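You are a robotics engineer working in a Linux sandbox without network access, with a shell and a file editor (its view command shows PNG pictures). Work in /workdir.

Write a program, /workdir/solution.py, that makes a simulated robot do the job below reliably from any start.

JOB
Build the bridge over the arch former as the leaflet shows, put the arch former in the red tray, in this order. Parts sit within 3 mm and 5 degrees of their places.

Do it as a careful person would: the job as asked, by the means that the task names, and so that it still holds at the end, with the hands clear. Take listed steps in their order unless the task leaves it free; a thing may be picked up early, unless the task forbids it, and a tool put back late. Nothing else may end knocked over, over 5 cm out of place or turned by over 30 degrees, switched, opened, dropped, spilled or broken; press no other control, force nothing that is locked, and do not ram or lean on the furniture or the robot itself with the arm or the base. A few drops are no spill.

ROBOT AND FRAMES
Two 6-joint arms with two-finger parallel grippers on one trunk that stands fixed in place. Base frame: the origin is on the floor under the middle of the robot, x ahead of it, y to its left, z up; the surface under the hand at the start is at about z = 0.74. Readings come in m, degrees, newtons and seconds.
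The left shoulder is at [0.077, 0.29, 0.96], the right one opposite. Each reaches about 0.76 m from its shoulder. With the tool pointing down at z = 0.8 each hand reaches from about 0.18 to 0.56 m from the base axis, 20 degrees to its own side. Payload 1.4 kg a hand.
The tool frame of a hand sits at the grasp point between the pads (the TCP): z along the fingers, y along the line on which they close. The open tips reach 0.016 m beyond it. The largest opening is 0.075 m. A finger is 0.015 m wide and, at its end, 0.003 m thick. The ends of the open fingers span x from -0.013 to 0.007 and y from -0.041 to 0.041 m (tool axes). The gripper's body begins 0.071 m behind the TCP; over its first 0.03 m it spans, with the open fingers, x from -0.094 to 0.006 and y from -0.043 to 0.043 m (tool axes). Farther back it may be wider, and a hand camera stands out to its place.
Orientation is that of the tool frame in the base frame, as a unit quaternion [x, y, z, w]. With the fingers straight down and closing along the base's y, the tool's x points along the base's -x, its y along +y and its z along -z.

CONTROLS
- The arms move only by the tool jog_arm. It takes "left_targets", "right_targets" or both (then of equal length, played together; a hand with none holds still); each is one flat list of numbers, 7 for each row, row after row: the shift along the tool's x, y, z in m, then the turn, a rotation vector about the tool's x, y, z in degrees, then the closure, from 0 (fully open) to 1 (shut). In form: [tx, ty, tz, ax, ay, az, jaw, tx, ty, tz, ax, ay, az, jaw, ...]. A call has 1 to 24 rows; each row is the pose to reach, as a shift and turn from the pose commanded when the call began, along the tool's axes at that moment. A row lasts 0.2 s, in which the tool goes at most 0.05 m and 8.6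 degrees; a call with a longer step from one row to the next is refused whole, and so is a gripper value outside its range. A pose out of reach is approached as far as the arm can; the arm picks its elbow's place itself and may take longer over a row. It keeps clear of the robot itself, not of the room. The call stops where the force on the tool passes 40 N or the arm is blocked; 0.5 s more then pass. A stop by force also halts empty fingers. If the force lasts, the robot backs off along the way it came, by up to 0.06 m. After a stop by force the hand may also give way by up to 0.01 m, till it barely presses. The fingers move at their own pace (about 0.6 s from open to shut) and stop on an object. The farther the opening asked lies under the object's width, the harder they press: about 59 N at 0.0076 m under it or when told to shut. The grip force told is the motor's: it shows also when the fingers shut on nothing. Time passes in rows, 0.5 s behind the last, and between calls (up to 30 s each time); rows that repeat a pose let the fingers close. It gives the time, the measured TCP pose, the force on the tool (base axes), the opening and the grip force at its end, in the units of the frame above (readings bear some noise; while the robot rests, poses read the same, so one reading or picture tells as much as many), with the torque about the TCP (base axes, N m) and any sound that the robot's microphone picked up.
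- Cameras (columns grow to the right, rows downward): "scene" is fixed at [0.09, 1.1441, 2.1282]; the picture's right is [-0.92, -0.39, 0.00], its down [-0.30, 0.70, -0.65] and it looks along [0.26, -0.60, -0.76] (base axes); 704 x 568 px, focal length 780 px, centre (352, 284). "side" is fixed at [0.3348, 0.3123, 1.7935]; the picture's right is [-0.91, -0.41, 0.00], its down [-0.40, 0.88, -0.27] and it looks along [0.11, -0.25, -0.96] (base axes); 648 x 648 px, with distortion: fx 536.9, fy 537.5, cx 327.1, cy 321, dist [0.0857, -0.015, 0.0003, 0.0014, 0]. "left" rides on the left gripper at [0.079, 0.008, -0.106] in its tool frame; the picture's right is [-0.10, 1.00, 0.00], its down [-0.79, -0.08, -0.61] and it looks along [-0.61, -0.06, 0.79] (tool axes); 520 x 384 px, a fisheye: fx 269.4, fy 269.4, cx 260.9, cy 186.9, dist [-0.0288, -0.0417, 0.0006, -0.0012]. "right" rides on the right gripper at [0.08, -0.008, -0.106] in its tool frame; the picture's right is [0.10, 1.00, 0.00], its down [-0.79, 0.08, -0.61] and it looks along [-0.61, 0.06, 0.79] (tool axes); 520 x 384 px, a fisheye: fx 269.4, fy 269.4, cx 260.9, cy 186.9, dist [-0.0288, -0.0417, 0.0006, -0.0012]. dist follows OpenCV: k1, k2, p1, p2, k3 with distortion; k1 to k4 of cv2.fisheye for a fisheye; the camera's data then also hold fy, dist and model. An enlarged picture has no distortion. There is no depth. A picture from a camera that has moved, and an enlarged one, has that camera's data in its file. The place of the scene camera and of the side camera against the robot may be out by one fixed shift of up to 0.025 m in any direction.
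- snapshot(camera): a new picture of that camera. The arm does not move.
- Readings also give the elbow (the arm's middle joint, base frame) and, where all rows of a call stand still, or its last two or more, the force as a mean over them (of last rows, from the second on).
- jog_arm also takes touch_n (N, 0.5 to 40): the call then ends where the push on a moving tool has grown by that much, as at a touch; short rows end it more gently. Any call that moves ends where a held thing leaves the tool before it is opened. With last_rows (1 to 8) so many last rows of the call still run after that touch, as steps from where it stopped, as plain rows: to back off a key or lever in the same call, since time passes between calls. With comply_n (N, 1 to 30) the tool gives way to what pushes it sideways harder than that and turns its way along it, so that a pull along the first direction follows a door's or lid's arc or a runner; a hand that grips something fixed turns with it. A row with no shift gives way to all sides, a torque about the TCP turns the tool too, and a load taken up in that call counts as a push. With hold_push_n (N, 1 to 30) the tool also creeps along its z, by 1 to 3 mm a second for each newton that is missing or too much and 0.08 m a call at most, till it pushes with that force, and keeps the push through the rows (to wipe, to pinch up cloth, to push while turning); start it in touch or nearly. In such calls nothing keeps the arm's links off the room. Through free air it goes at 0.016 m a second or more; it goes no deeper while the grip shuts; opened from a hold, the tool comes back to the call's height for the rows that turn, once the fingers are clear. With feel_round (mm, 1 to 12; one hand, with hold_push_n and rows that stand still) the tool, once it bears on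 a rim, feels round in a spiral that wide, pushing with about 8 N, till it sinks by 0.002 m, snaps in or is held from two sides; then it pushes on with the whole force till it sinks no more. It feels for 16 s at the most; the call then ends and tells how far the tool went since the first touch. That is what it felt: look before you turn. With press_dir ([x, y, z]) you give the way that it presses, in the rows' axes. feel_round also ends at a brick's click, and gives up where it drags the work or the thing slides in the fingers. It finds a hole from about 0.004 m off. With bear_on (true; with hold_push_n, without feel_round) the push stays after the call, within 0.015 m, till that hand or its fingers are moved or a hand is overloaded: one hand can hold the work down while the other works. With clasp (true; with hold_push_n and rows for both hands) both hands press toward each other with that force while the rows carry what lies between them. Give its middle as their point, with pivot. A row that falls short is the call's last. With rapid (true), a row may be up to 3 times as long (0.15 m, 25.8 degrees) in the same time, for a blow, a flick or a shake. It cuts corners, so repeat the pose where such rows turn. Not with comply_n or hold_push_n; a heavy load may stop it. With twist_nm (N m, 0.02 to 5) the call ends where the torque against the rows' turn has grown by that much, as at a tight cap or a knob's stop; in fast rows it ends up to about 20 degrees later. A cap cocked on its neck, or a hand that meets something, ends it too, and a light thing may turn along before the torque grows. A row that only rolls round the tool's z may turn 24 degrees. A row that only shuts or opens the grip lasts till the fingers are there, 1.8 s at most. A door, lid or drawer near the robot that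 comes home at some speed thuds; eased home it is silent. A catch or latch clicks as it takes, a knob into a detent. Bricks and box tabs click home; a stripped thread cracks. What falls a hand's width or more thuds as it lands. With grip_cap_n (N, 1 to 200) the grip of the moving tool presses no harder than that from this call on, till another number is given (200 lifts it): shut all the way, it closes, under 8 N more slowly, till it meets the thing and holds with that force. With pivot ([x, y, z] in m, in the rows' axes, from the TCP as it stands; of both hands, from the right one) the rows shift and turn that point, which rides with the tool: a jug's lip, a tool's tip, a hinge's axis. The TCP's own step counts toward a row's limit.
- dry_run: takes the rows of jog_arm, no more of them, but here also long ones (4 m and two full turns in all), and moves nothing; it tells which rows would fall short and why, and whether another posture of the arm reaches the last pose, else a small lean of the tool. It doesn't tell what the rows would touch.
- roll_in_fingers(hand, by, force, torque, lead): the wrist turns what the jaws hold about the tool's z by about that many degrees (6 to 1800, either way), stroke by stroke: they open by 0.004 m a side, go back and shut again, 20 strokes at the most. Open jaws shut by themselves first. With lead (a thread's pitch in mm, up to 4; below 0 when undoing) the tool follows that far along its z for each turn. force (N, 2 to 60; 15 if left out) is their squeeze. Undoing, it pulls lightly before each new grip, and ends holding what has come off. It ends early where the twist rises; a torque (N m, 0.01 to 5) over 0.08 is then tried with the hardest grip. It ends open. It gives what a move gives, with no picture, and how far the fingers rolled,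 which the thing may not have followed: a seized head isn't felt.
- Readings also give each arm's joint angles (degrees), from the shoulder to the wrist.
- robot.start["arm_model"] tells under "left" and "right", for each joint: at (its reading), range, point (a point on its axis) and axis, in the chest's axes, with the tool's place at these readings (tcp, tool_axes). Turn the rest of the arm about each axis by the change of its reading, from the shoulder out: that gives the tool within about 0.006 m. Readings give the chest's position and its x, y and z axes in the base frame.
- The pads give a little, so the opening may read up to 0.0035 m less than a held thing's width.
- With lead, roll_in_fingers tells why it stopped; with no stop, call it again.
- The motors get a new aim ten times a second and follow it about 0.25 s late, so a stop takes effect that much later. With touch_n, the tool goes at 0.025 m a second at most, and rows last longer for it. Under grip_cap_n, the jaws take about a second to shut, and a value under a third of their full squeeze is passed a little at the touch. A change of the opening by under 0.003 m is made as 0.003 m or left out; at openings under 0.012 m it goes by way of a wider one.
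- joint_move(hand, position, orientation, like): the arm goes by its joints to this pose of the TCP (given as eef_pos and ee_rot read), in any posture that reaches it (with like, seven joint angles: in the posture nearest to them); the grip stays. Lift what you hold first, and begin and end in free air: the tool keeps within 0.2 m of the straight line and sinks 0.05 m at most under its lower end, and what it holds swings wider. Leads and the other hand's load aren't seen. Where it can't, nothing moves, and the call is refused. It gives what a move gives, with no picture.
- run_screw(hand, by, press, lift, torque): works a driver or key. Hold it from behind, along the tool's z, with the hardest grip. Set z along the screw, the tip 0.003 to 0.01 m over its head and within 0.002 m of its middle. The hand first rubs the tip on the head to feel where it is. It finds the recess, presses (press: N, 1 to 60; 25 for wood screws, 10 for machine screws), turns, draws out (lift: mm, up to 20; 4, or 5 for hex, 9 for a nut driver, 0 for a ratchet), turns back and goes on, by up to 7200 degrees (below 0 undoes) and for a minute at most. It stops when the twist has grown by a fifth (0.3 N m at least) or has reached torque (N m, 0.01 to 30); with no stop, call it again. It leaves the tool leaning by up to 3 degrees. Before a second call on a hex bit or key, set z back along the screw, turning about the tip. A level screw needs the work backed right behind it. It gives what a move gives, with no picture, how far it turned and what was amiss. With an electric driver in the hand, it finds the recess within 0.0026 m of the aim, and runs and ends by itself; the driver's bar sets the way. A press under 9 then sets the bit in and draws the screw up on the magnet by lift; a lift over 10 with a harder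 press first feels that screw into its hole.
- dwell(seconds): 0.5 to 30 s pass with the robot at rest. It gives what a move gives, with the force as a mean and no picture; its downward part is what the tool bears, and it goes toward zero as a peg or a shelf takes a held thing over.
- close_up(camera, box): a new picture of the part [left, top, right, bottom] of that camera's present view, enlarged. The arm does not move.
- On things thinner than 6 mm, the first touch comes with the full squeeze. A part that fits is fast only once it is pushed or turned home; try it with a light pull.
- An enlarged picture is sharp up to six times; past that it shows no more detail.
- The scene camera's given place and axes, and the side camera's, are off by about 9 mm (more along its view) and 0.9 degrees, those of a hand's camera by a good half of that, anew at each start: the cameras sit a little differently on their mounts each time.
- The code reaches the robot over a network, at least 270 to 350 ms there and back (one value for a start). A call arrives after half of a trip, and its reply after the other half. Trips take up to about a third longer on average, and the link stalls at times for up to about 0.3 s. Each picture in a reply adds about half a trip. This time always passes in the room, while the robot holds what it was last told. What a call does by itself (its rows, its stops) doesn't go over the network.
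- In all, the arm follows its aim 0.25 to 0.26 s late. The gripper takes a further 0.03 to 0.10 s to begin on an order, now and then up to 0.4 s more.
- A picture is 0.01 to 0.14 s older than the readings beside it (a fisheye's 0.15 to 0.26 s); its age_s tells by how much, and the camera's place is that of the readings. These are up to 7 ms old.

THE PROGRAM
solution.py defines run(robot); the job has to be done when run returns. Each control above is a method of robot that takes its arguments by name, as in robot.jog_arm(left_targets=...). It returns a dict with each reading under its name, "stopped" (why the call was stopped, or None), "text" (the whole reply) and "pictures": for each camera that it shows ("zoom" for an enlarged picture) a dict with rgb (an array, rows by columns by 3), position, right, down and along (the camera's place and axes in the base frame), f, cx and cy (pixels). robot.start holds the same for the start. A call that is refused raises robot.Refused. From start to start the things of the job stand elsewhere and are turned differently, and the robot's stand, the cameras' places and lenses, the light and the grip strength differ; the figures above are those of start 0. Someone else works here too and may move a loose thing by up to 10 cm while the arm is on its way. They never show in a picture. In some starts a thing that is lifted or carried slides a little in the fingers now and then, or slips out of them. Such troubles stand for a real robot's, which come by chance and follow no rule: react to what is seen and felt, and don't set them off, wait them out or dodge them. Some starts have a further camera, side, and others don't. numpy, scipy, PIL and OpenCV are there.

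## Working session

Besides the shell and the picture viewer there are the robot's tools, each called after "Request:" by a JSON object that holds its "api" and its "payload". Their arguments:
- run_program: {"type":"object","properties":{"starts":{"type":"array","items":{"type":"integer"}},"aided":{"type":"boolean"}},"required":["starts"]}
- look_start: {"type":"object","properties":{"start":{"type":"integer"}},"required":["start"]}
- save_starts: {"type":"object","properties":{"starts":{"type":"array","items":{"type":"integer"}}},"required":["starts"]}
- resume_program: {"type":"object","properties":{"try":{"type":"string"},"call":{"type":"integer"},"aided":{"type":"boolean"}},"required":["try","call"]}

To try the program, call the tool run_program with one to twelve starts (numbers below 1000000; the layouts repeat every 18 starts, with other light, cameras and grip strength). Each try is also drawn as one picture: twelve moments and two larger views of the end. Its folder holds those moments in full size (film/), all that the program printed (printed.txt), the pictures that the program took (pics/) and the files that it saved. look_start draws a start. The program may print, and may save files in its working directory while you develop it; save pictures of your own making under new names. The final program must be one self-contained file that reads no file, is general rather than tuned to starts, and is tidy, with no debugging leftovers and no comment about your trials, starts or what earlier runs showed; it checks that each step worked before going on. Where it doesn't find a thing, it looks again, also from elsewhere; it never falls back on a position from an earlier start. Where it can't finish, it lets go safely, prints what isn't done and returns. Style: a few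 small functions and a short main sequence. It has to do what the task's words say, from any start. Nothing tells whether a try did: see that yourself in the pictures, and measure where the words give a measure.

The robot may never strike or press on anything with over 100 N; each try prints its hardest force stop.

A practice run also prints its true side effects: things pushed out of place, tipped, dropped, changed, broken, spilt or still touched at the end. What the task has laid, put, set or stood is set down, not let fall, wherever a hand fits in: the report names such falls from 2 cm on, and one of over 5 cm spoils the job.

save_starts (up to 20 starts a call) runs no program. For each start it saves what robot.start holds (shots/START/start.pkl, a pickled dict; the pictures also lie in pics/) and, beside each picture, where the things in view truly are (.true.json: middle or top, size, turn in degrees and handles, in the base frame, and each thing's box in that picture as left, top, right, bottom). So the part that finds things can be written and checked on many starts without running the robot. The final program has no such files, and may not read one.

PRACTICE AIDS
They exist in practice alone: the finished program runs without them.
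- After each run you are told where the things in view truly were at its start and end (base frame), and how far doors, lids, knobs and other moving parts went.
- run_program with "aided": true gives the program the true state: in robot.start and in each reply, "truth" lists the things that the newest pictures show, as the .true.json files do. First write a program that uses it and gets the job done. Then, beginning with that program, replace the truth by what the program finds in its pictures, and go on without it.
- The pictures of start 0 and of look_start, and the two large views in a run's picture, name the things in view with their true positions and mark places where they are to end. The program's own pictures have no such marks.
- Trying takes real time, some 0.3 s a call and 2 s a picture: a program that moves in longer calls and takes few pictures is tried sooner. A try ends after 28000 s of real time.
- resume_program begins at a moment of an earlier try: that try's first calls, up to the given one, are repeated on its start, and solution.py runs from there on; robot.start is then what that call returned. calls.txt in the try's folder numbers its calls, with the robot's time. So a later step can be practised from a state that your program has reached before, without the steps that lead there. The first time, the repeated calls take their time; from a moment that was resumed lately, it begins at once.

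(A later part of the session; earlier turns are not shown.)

View /workdir/pics/v.png

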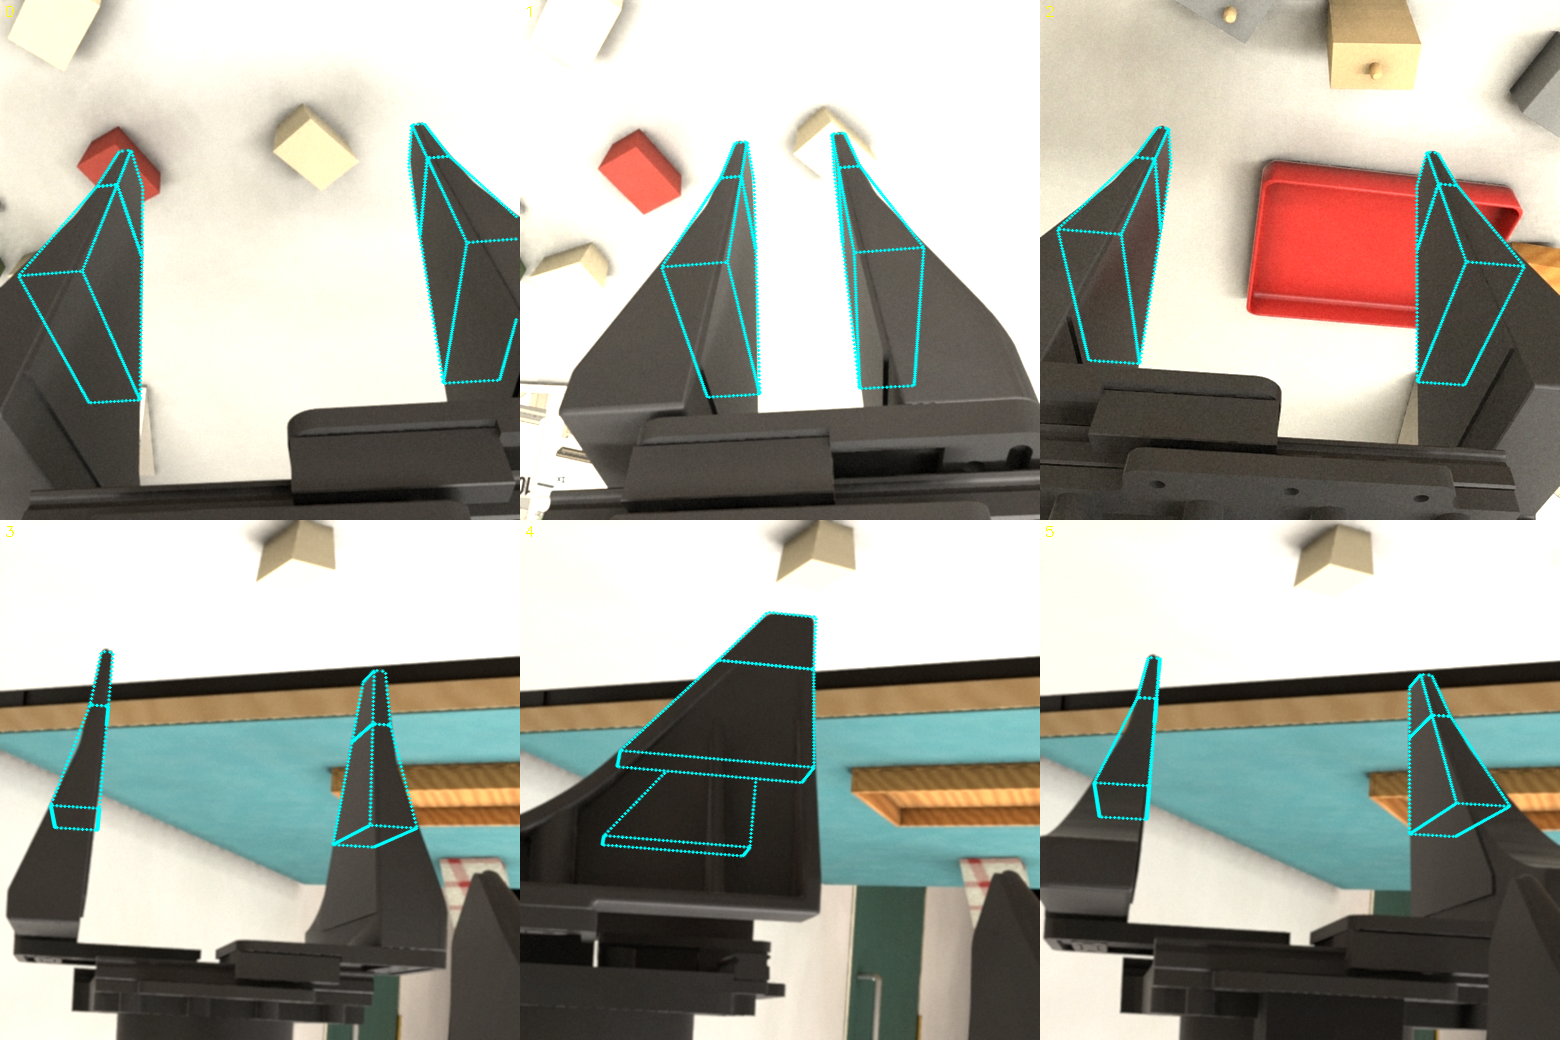

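```bash
cd /workdir && ls -la && cat kin0.py && cat dev0.py && cat src/a_geom.py
```

```text
total 180
drwxr-xr-x  8 agent agent  4096 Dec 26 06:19 .
drwxr-xr-x 22 root  root   4096 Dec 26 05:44 ..
drwxr-xr-x  2 agent agent  4096 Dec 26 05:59 __pycache__
-rw-r--r--  1 agent agent  1250 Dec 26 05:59 dev0.py
-rw-r--r--  1 agent agent  1048 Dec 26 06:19 fing1.py
-rw-r--r--  1 agent agent  2943 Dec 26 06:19 fing2.py
-rw-r--r--  1 agent agent 73215 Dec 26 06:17 kcal.pkl
-rw-r--r--  1 agent agent  1242 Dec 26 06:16 kcal.py
-rw-r--r--  1 agent agent  2117 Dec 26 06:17 kcal2.py
-rw-r--r--  1 agent agent  1975 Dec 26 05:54 kin0.py
-rw-r--r--  1 agent agent   722 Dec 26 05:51 lay.py
-rw-r--r--  1 agent agent  2062 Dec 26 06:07 meas1.py
-rw-r--r--  1 agent agent  2055 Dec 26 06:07 meas2.py
-rw-r--r--  1 agent agent  1381 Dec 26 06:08 meas3.py
-rw-r--r--  1 agent agent  1563 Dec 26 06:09 meas4.py
-rw-r--r--  1 agent agent   662 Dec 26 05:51 mont.py
drwxr-xr-x  2 agent agent  4096 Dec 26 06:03 pics
-rw-r--r--  1 agent agent  1072 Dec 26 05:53 q1.py
-rw-r--r--  1 agent agent   782 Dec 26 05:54 q2.py
drwxr-xr-x  9 agent agent  4096 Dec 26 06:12 runs
-rw-r--r--  1 agent agent   601 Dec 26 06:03 sheet.py
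drwxr-xr-x 20 agent agent  4096 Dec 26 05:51 shots
-rw-r--r--  1 agent agent  1629 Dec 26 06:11 solution.py
drwxr-xr-x  2 agent agent  4096 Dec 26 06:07 src
drwxr-xr-x  3 agent agent  4096 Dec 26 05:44 start0
-rw-r--r--  1 agent agent  6543 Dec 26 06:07 vis0.py
import numpy as np
from scipy.spatial.transform import Rotation as Ro
LIM=np.radians([[-148,173],[-88,118],[2,175],[-88,88],[2,178],[-118,118]])
def rot(v): return Ro.from_rotvec(v).as_matrix()
def Rx(a): return rot([a,0,0])
def Ry(a): return rot([0,a,0])
def Rz(a): return rot([0,0,a])
DOWN=np.diag([-1.,1,-1])
def fk(side,q):
    s=side
    R=Rz(-s*q[0]);p=np.array([.06,.3*s,.96])+R@[.02,0,0]
    R=R@Ry(q[1]);p=p+R@[0,0,.264]
    R=R@Ry(q[2]-np.pi/2);p=p+R@[.245,0,.06]
    R=R@Ry(q[3]-np.pi/2);p=p+R@[0,0,-.074]
    R=R@Rx(s*(q[4]-np.pi/2))@Rz(s*q[5])@DOWN
    return p+R@[.044,0,.1663],R
def ik(s,p,R):
    w=p-R@[.044,0,.1663]-[.06,.3*s,.96]
    az=np.arctan2(w[1],w[0]);r=np.hypot(w[0],w[1])-.02
    M=Rz(-az)@R@DOWN   # = Ry(a) Rx(b) Rz(c)
    b=np.arcsin(-M[1,2]);a=np.arctan2(M[0,2],M[2,2]);c=np.arctan2(M[1,0],M[1,1])
    u,v=r+.074*np.sin(a),w[2]+.074*np.cos(a)
    L1,L2=.264,np.hypot(.245,.06);d=np.hypot(u,v)
    k=(d*d-L1*L1-L2*L2)/(2*L1*L2)
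    if k>1: return None,d
    e=np.arccos(k);q2=np.arctan2(u,v)-np.arctan2(L2*np.sin(e),L1+L2*np.cos(e));q3=e+np.arctan2(.06,.245)
    return np.array([-s*az,q2,q3,a+np.pi-q2-q3,s*b+np.pi/2,s*c]),d
def margin(q):
    return -99 if q is None else np.degrees(min((q-LIM[:,0]).min(),(LIM[:,1]-q).min()))
if __name__=='__main__':
    np.set_printoptions(precision=3,suppress=True,linewidth=200)
    q=np.radians([30.16,14.19,90.18,75.59,89.85,30.0]);p,R=fk(1,q);print(p,R,np.degrees(ik(1,p,R)[0]))
    q=np.radians([27.3,10.14,83.43,86.39,89.75,27.19]);p,R=fk(-1,q);print(p,R,np.degrees(ik(-1,p,R)[0]))
    for x in(.485,.535,.585,.635):
      for y,z in((.16,.79),(.1,.85),(.05,.81),(0,.85),(-.05,.83)):
        for flip in (1,-1):
          o=''
          for t in range(-60,81,10):
            R=Rx(np.radians(-t))@Rz(flip*np.pi/2)@DOWN
            q,d=ik(1,np.array([x,y,z]),R)
            o+=f' {d*1000:4.0f}'+('*' if margin(q)>0 else ' ')
          print(x,y,z,'toolx_y=%+d'%round((Rz(flip*np.pi/2)@DOWN)[1,0]),o)
from kin0 import *
import pickle,time,cv2
np.set_printoptions(precision=4,suppress=True,linewidth=200)
S={'left':1,'right':-1}
def quat(R): return Ro.from_matrix(R).as_quat().tolist()
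def pose(r,h): return np.array(r[h+'_eef_pos']),Ro.from_quat(r[h+'_ee_rot']).as_matrix()
def tool(lean,yaw=0,roll=0): return Rx(np.radians(roll))@Rz(np.radians(yaw))@Ry(np.radians(-lean))@DOWN
def camR(p): return np.array([p['right'],p['down'],p['along']])
def proj(p,X):
    c=(np.atleast_2d(X)-p['position'])@camR(p).T
    K=np.array([[p['f'],0,p['cx']],[0,p.get('fy',p['f']),p['cy']],[0,0,1.]])
    if p.get('model')=='fisheye':
        return cv2.fisheye.projectPoints(c[None],np.zeros(3),np.zeros(3),K,np.array(p['dist'],float))[0][0]
    return cv2.projectPoints(c,np.zeros(3),np.zeros(3),K,np.array(p.get('dist',[0]*5),float))[0][:,0]
def box_at(p,X,r):
    u=proj(p,X)[0];h=r*p['f']/np.linalg.norm(np.array(X)-p['position'])
    H,W=p['rgb'].shape[:2]
    return [int(max(0,u[0]-h)),int(max(0,u[1]-h)),int(min(W,u[0]+h)),int(min(H,u[1]+h))]
def handcam(robot,r,h):
    p0=dict(robot.start['pictures'][h]);a,A=pose(robot.start,h);b,B=pose(r,h)
    p0['position']=b+B@A.T@(p0['position']-a)
    for k in('right','down','along'):p0[k]=B@A.T@p0[k]
    return p0
import itertools
import time

import cv2
import numpy as np
from scipy import ndimage
from scipy.optimize import least_squares
from scipy.spatial import ConvexHull
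from scipy.spatial.transform import Rotation

MM = 0.001
DEG = np.pi / 180
X, Y, Z = np.eye(3)


# ---------------------------------------------------------------- poses (4 x 4 matrices)

def pose(p=(0, 0, 0), rotation=np.eye(3)):
    T = np.eye(4)
    T[:3, :3], T[:3, 3] = rotation, p
    return T


def shift(x=0.0, y=0.0, z=0.0):
    return pose((x, y, z))


def turn(axis, degrees):
    return pose(rotation=cv2.Rodrigues(np.asarray(axis, float) * degrees * DEG)[0])


def inv(T):
    return pose(-T[:3, :3].T @ T[:3, 3], T[:3, :3].T)


def apply(T, points):
    return np.asarray(points) @ T[:3, :3].T + T[:3, 3]


def moved(T, step):
    """T shifted by step[:3] and turned about its own origin by step[3:], in the outer frame's axes."""
    spin = cv2.Rodrigues(np.asarray(step[3:], float))[0] if len(step) > 3 else np.eye(3)
    return pose(T[:3, 3] + step[:3], spin @ T[:3, :3])


def between(A, B):
    """The step that takes A to B."""
    return np.r_[B[:3, 3] - A[:3, 3], Rotation.from_matrix(B[:3, :3] @ A[:3, :3].T).as_rotvec()]


def apart(A, B):
    """Distance in mm and angle in degrees between two poses."""
    step = between(A, B)
    return np.linalg.norm(step[:3]) / MM, np.linalg.norm(step[3:]) / DEG


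def unit(v):
    return v / np.maximum(np.linalg.norm(v, axis=-1, keepdims=True), 1e-12)
```

```bash
cd /workdir && cat vis0.py && cat lay.py && python3 lay.py
```

```text
exec(open('/workdir/src/a_geom.py').read())
np.set_printoptions(precision=3,suppress=True,linewidth=200)
def hull(points):
    points=np.asarray(points,float)
    h=ConvexHull(points)
    planes=h.equations[np.unique(h.equations.round(6),axis=0,return_index=True)[1]]
    edges=[]
    for i,(tri,nb) in enumerate(zip(h.simplices,h.neighbors)):
        for k,j in enumerate(nb):
            if j>i and h.equations[i,:3]@h.equations[j,:3]<.9995:
                edges.append((tri[(k+1)%3],tri[(k+2)%3],h.equations[i,:3],h.equations[j,:3]))
    return planes,edges
def box(x,y,z): return np.array(list(itertools.product(x,y,z)),float)
def prism(profile,x): return np.array([(a,b,c) for a in x for b,c in profile],float)
def lathe(profile,x=0,y=0,n=24):
    a=np.arange(n)*2*np.pi/n
    return np.array([(x+r*np.cos(t),y+r*np.sin(t),z) for r,z in profile for t in a])
class Shape:
    def __init__(s,solids,lines=(),blocks=()):
        s.V=np.vstack(list(solids)+[np.reshape(lines,(-1,3))])*MM
        s.planes=[];E=[];o=0
        for P in solids:
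            pl,ed=hull(P*MM);s.planes.append(pl);E+=[(a+o,b+o,n,m) for a,b,n,m in ed];o+=len(P)
        for k in range(len(lines)):E.append((o+2*k,o+2*k+1,Z*0,Z*0))
        for P in blocks:s.planes.append(hull(P*MM)[0])
        s.a,s.b,s.n,s.m=[np.array(v) for v in zip(*E)]
        s.smooth=(s.n*s.m).sum(1)>.9
def hidden(P,eye,planes):
    h=np.zeros(len(P),bool)
    for pl in planes:
        a=P@pl[:,:3].T+pl[:,3]+.00012;b=pl[:,:3]@eye+pl[:,3]+.00012
        with np.errstate(divide='ignore',invalid='ignore'): t=a/(a-b)
        lo=np.where(a>b,t,0).max(1).clip(0);hi=np.where(a<b,t,1).min(1).clip(None,1)
        h|=lo<hi
    return h
class View:
    def __init__(s,p):
        s.rgb=p['rgb'];s.img=p['rgb'].astype('f4');s.f=p['f'];s.c=np.array([p['cx'],p['cy']])
        u,_,v=np.linalg.svd(np.array([p['right'],p['down'],p['along']]).T);s.T=pose(p['position'],u@v)
    def project(s,P):
        c=apply(inv(s.T),P);return c[...,:2]/c[...,2:]*s.f+s.c
def samples(sh,T,v,gap=5,occ=()):
    eye=apply(inv(T),v.T[:3,3]);A,B=sh.V[sh.a],sh.V[sh.b]
    f1=((eye-A)*sh.n).sum(1)>=0;f2=((eye-A)*sh.m).sum(1)>=0
    use=np.nonzero(np.where(sh.smooth,f1^f2,f1|f2))[0]
    cz=lambda P:apply(inv(v.T)@T,P)[:,2]
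    L=np.linalg.norm(A[use]-B[use],axis=1)*v.f/np.maximum(np.minimum(cz(A[use]),cz(B[use])),.05)
    n=np.maximum(1,L/gap).astype(int);e=np.repeat(use,n);t=np.concatenate([(np.arange(k)+.5)/k for k in n])
    P=A[e]+(B[e]-A[e])*t[:,None];u=v.project(apply(T,P));H,W=v.img.shape[:2]
    ok=(u>3).all(1)&(u<[W-4,H-4]).all(1)&(cz(P)>.02)&~hidden(P,eye,sh.planes)
    for s2,T2 in occ: ok&=~hidden(apply(inv(T2)@T,P),apply(inv(T2),v.T[:3,3]),s2.planes)
    return e[ok],t[ok]
def pts(sh,e,t,V=None):
    V=sh.V if V is None else V
    A,B=V[sh.a[e]],V[sh.b[e]];return A+(B-A)*t[:,None],unit(B-A)
def normals(v,T,P,D):
    u=v.project(apply(T,P));t=unit(v.project(apply(T,P+D*1e-4))-u);return u,t[:,::-1]*[1,-1],t
def match(v,u,n,t,R):
    s=np.arange(-int(2*R)-3,int(2*R)+4)
    g=u[:,None,None]+n[:,None,None]*s[None,:,None,None]+t[:,None,None]*np.array([-3,-1.5,0,1.5,3])[:,None]
    pr=cv2.remap(v.img,g.reshape(len(u),-1,2).astype('f4'),None,cv2.INTER_LINEAR,borderMode=cv2.BORDER_REPLICATE).reshape(len(u),len(s),5,3).mean(2)
    G=np.linalg.norm(ndimage.gaussian_filter1d(pr,1.2,axis=1,order=1),axis=2)
    pk=(G[:,1:-1]>=G[:,2:])&(G[:,1:-1]>G[:,:-2]);sc=pk*G[:,1:-1]/(G[:,1:-1]+6)*np.exp(-.5*(s[1:-1]/R)**2)
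    k=sc.argmax(1)+1;i=np.arange(len(u));a,b,c=G[i,k-1],G[i,k],G[i,k+1]
    d=s[k]+np.clip(.5*(a-c)/np.minimum(a-2*b+c,-1e-6),-1,1)
    return d,b*b/(b*b+9)*(sc.max(1)>0)
def coarse(sh,T,v,R,occ=()):
    e,t=samples(sh,T,v,8,occ);u,n,_=normals(v,T,*pts(sh,e,t))
    im=cv2.GaussianBlur(v.img,(0,0),3);gx,gy=cv2.Sobel(im,-1,1,0)/8,cv2.Sobel(im,-1,0,1)/8
    o=np.stack(np.meshgrid(*[np.arange(-R,R+1,3)]*2),-1).reshape(-1,2)
    m=(u[None]+o[:,None]).astype('f4');a,b=cv2.remap(gx,m,None,0),cv2.remap(gy,m,None,0)
    g=np.linalg.norm(a*n[:,:1]+b*n[:,1:],axis=2);h=np.linalg.norm(-a*n[:,1:]+b*n[:,:1],axis=2)
    best=o[((g-h)/(g+h+2)).sum(1).argmax()]
    z=apply(inv(v.T),T[:3,3])[2]
    return moved(T,v.T[:3,:2]@best*z/v.f)
def fit(sh,T,v,Rs=(12,8,6,4,3,2,2,1.5),occ=(),sig=(.01,.1)):
    T0=T;W=np.diag(1/np.repeat(sig,3)**2)
    for R in Rs:
        e,t=samples(sh,T,v,5,occ);P,D=pts(sh,e,t);u,n,tt=normals(v,T,P,D);d,w=match(v,u,n,tt,R)
        J=np.stack([((v.project(apply(moved(T,s*1e-5),P))-u)*n).sum(1)/1e-5 for s in np.eye(6)],1)
        x=np.zeros(6)
        for it in range(4):
            ww=w/(1+((d-J@x)/(R*(1 if it==0 else .4)))**2)/R**2*.3
            x=np.linalg.solve(J.T@(J*ww[:,None])+W,J.T@(ww*d)-W@between(T0,T))
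        T=moved(T,x)
    return T,float((w*(abs(d)<1.5)).mean())
def draw(v,items,gain=1.3):
    im=np.clip(v.img*gain,0,255).astype('u1')
    for sh,T in items:
        e,t=samples(sh,T,v,4,[o for o in items if o[0] is not sh or o[1] is not T])
        for p in v.project(apply(T,pts(sh,e,t)[0])):cv2.circle(im,(int(round(p[0]*8)),int(round(p[1]*8))),8,(0,255,255),-1,cv2.LINE_AA,3)
    return im
def bundle(make,par,free,views,Ts,iters=6,occs=None):
    par=dict(par);Ts=list(Ts)
    for it in range(iters):
        sh=make(**par);obs=[]
        for i,(v,T) in enumerate(zip(views,Ts)):
            e,t=samples(sh,T,v,4,occs[i] if occs else ());u,n,tt=normals(v,T,*pts(sh,e,t));d,w=match(v,u,n,tt,[6,4,3,2][min(it,3)]);obs.append((e,t,u,n,d,w))
        dV=[(make(**{**par,k:par[k]+.01}).V-sh.V)/.01 for k in free];rows=[];rs=[];ws=[]
        for i,(v,T,(e,t,u,n,d,w)) in enumerate(zip(views,Ts,obs)):
            J=np.zeros((len(e),len(free)+6*len(views)));P=pts(sh,e,t)[0]
            for k in range(len(free)):J[:,k]=((v.project(apply(T,pts(sh,e,t,sh.V+dV[k]*.01)[0]))-u)*n).sum(1)/.01
            for k,s in enumerate(np.eye(6)):J[:,len(free)+6*i+k]=((v.project(apply(moved(T,s*1e-5),P))-u)*n).sum(1)/1e-5
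            rows.append(J);rs.append(d);ws.append(w)
        J,d,w=np.vstack(rows),np.concatenate(rs),np.concatenate(ws);x=np.zeros(J.shape[1]);L=np.diag([.1]*len(free)+[1e4,1e4,1e4,100,100,100]*len(views))
        for k in range(6):
            ww=w/(1+((d-J@x)/(3 if it<2 else .7))**2);H=J.T@(J*ww[:,None])+L;x=np.linalg.solve(H,J.T@(ww*d))
        for k,n in enumerate(free):par[n]+=x[k]
        Ts=[moved(T,x[len(free)+6*i:][:6]) for i,T in enumerate(Ts)]
    sd=np.sqrt(np.diag(np.linalg.inv(H)))
    print(' '.join(f'{k}={par[k]:.2f}({s:.2f})' for k,s in zip(free,sd)),'med',np.median(abs(d[w>.5])).round(2))
    return par,Ts
import json,glob
for s in range(18):
    T={}
    for f in glob.glob(f'shots/{s}/pics/*.true.json'):
        for t in json.load(open(f))['things']:
            if 'centre' in t: T[(t['name'],tuple(t['centre']))]=t
    out=[]
    for k in sorted(T):
        t=T[k]
        out.append(f"{t['name'].split()[-1][:4] if 'key' not in t['name'] else 'key'}({t['centre'][0]*1000:.0f},{t['centre'][1]*1000:.0f},{t['yaw']:.0f}{','+str(t['tilt']) if t['tilt'] else ''})")
    print(s,len(T),' '.join(out))
    if s in(0,5,11): print({k[0]:(T[k]['size'],T[k]['foot_top_z']) for k in T})
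    print('   ',[ (T[k]['foot_top_z'],T[k].get('handles')) for k in T if 'former' in k[0]],set(tuple(T[k]['size']) for k in T if 'stone' in k[0]))
0 15 bloc(388,-180,25) bloc(430,-383,-35) form(525,12,170) ston(332,369,-120) ston(371,506,-178) ston(386,244,-57) ston(429,312,-131) ston(525,444,131) ston(618,242,16) pier(437,-256,-99) pier(597,-127,142) key(531,320,-64) post(518,-144,-129) tray(590,-285,-90) deck(377,26,96)
{'abutment block': ([0.065, 0.044, 0.048], [0.74, 0.788]), 'arch stone': ([0.031, 0.044, 0.026], [0.74, 0.766]), 'keystone': ([0.031, 0.044, 0.026], [0.74, 0.766]), 'bridge pier': ([0.026, 0.044, 0.064], [0.74, 0.804]), 'road deck': ([0.28, 0.05, 0.019], [0.74, 0.759]), 'model lamp post': ([0.018, 0.018, 0.061], [0.74, 0.801]), 'arch former': ([0.131, 0.105, 0.061], [0.756, 0.817]), 'red tray': ([0.19, 0.16, 0.025], [0.74, 0.765])}
    [([0.756, 0.817], [[0.529, 0.039, 0.771]])] {(0.031, 0.044, 0.026)}
1 15 bloc(307,-306,24) bloc(347,-221,-14) form(533,114,-10) ston(334,392,-173) ston(341,238,-147) ston(379,325,21) ston(387,-24,-62) ston(388,77,10) ston(608,218,175) pier(396,-142,23) pier(460,-125,9) key(536,415,86) post(417,-263,70) tray(540,-285,-90) deck(316,33,-91)
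    [([0.756, 0.817], [[0.528, 0.087, 0.771]])] {(0.031, 0.044, 0.026)}
2 15 bloc(300,-305,152) bloc(355,-404,169) form(428,-116,-113) ston(279,135,176) ston(319,48,-82) ston(329,216,72) ston(410,72,2) ston(608,65,80) ston(629,-141,4) pier(276,-523,144) pier(373,-556,94) key(485,80,4) post(302,-637,-170) tray(540,-535,-90) deck(376,-218,-76)
    [([0.756, 0.817], [[0.403, -0.105, 0.771]])] {(0.031, 0.044, 0.026)}
3 15 bloc(326,-321,137) bloc(355,-222,-150) form(579,176,-163,12) ston(319,341,178) ston(327,410,-176) ston(350,226,-120) ston(395,394,-20) ston(414,470,-153) ston(449,331,1) pier(435,-426,-141) pier(604,-38,50) key(581,351,-142) post(480,-111,53) tray(540,-285,-90) deck(367,24,101)
    [([0.74, 0.833], [[0.568, 0.203, 0.773]])] {(0.031, 0.044, 0.026)}
4 15 bloc(309,-369,76) bloc(363,-128,-114) form(560,-86,89) ston(263,302,-28) ston(285,516,-150) ston(329,342,-24) ston(401,413,125) ston(452,279,-67) ston(479,404,-36) pier(396,-240,46) pier(468,-132,-5) key(387,325,7) post(339,-271,105) tray(540,-285,-90) deck(343,89,-94)
    [([0.756, 0.817], [[0.588, -0.086, 0.771]])] {(0.031, 0.044, 0.026)}
5 15 bloc(422,-468,63) bloc(471,-243,75) form(675,-164,-168,16) ston(400,419,-8) ston(462,16,-3) ston(472,179,16) ston(492,253,-128) ston(533,367,-164) ston(616,326,81) pier(452,-382,-173) pier(494,-165,-155) key(632,261,64) post(456,-89,35) tray(640,-335,-90) deck(394,-9,-86)
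{'abutment block': ([0.065, 0.044, 0.048], [0.74, 0.788]), 'arch stone': ([0.031, 0.044, 0.026], [0.74, 0.766]), 'keystone': ([0.031, 0.044, 0.026], [0.74, 0.766]), 'bridge pier': ([0.026, 0.044, 0.064], [0.74, 0.804]), 'road deck': ([0.28, 0.05, 0.019], [0.74, 0.759]), 'model lamp post': ([0.018, 0.018, 0.061], [0.74, 0.801]), 'arch former': ([0.131, 0.105, 0.061], [0.74, 0.827]), 'red tray': ([0.19, 0.16, 0.025], [0.74, 0.765])}
    [([0.74, 0.827], [[0.669, -0.134, 0.776]])] {(0.031, 0.044, 0.026)}
6 15 bloc(370,-190,85) bloc(471,-200,140) form(616,145,-13) ston(390,219,-32) ston(421,291,106) ston(445,526,87) ston(446,382,6) ston(521,450,93) ston(641,311,-11) pier(485,-97,22) pier(699,-36,95) key(572,279,-105) post(430,-345,14) tray(640,-285,-90) deck(472,90,-85)
    [([0.756, 0.817], [[0.61, 0.118, 0.771]])] {(0.031, 0.044, 0.026)}
7 15 bloc(419,-240,-28) bloc(442,-428,-101) form(689,-116,88,12) ston(395,506,45) ston(398,254,-20) ston(472,78,-134) ston(476,281,-178) ston(501,500,-61) ston(560,332,8) pier(366,-320,-164) pier(476,-57,58) key(486,354,121) post(357,-132,30) tray(599,-341,10) deck(396,59,-88)
    [([0.74, 0.828], [[0.717, -0.114, 0.768]])] {(0.031, 0.044, 0.026)}
8 15 bloc(366,-333,21) bloc(444,-207,97) form(564,-153,-152) ston(364,195,178) ston(366,269,-92) ston(419,465,176) ston(478,220,-176) ston(543,372,-40) ston(578,180,129) pier(364,-466,-116) pier(450,-389,-79) key(675,43,36) post(364,-231,-93) tray(590,-385,-90) deck(375,-59,-89)
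    [([0.756, 0.817], [[0.551, -0.129, 0.771]])] {(0.031, 0.044, 0.026)}
9 15 bloc(233,-340,91) bloc(303,-242,-97) form(530,99,41) ston(242,194,124) ston(309,143,-103) ston(336,262,43) ston(367,349,-161) ston(434,467,76) ston(533,435,-112) pier(320,-446,53) pier(364,-321,-45) key(525,272,0) post(331,-375,-164) tray(490,-335,-90) deck(291,-43,-66)
    [([0.756, 0.817], [[0.549, 0.078, 0.771]])] {(0.031, 0.044, 0.026)}
10 15 bloc(296,-382,113) bloc(307,-256,-8) form(596,110,-74,14) ston(294,216,-8) ston(313,439,175) ston(395,307,-134) ston(442,224,-96) ston(481,377,-151) ston(550,328,134) pier(404,-193,135) pier(640,-172,-14) key(449,499,101) post(373,-439,52) tray(540,-335,-90) deck(365,16,-108)
    [([0.74, 0.825], [[0.567, 0.102, 0.775]])] {(0.031, 0.044, 0.026)}
11 15 bloc(373,-353,7) bloc(447,-255,81) form(589,24,-15) ston(396,342,172) ston(454,91,166) ston(492,264,73) ston(532,198,-46) ston(551,394,90) ston(686,212,18) pier(321,-155,-175) pier(348,-276,-17) key(440,-95,-37) post(346,-453,-32) tray(590,-385,-90) deck(375,-50,-90)
{'abutment block': ([0.065, 0.044, 0.048], [0.74, 0.788]), 'arch stone': ([0.031, 0.044, 0.026], [0.74, 0.766]), 'keystone': ([0.031, 0.044, 0.026], [0.74, 0.766]), 'bridge pier': ([0.026, 0.044, 0.064], [0.74, 0.804]), 'road deck': ([0.28, 0.05, 0.019], [0.74, 0.759]), 'model lamp post': ([0.018, 0.018, 0.061], [0.74, 0.801]), 'arch former': ([0.131, 0.105, 0.061], [0.756, 0.817]), 'red tray': ([0.19, 0.16, 0.025], [0.74, 0.765])}
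    [([0.756, 0.817], [[0.581, -0.003, 0.771]])] {(0.031, 0.044, 0.026)}
12 15 bloc(314,-297,72) bloc(320,-486,118) form(567,-109,-164) ston(371,127,154) ston(378,-27,-30) ston(401,238,-146) ston(408,317,-130) ston(574,226,136) ston(620,328,163) pier(282,-188,-32) pier(408,-139,63) key(295,363,37) post(404,-193,110) tray(502,-374,120) deck(298,13,-89)
    [([0.756, 0.817], [[0.559, -0.082, 0.771]])] {(0.031, 0.044, 0.026)}
13 15 bloc(359,-332,64) bloc(483,-525,16) form(418,-138,-112,10) ston(361,217,73) ston(396,108,128) ston(515,275,172) ston(607,283,128) ston(622,172,87) ston(667,113,-31) pier(447,-349,-170) pier(585,-242,103) key(379,300,129) post(475,-286,-130) tray(590,-385,-90) deck(347,-82,-90)
    [([0.74, 0.829], [[0.392, -0.126, 0.772]])] {(0.031, 0.044, 0.026)}
14 15 bloc(362,-516,-103) bloc(431,-379,-124) form(517,25,-178) ston(443,279,6) ston(467,399,161) ston(479,147,-147) ston(534,256,-106) ston(607,139,17) ston(625,220,-64) pier(366,-298,63) pier(461,-252,154) key(329,155,-106) post(532,-222,126) tray(590,-385,-90) deck(365,-99,-94)
    [([0.756, 0.817], [[0.516, 0.052, 0.771]])] {(0.031, 0.044, 0.026)}
15 15 bloc(392,-176,125) bloc(403,-367,-129) form(538,-21,129) ston(428,367,20) ston(454,159,-74) ston(459,476,-126) ston(511,304,18) ston(540,509,-61) ston(691,355,139) pier(337,-281,61) pier(466,-179,-1) key(363,261,-123) post(321,-341,-32) tray(590,-285,-90) deck(351,50,102)
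    [([0.756, 0.817], [[0.559, -0.004, 0.771]])] {(0.031, 0.044, 0.026)}
16 15 bloc(381,-176,47) bloc(465,-92,-161) form(513,6,-180) ston(306,373,103) ston(362,294,36) ston(532,319,140) ston(591,405,-39) ston(599,249,-69) ston(658,110,126) pier(290,-161,-22) pier(415,-270,-32) key(427,339,-176) post(342,-295,145) tray(540,-235,-90) deck(325,86,-64)
    [([0.756, 0.817], [[0.513, 0.033, 0.771]])] {(0.031, 0.044, 0.026)}
17 15 bloc(318,-450,-124) bloc(394,-312,-119) form(502,63,-116) ston(314,237,-97) ston(371,11,-178) ston(380,155,118) ston(445,348,-101) ston(493,439,6) ston(602,211,169) pier(339,-184,157) pier(393,-381,-92) key(596,304,114) post(577,-178,51) tray(540,-335,-90) deck(309,13,-89)
    [([0.756, 0.817], [[0.478, 0.076, 0.771]])] {(0.031, 0.044, 0.026)}
```

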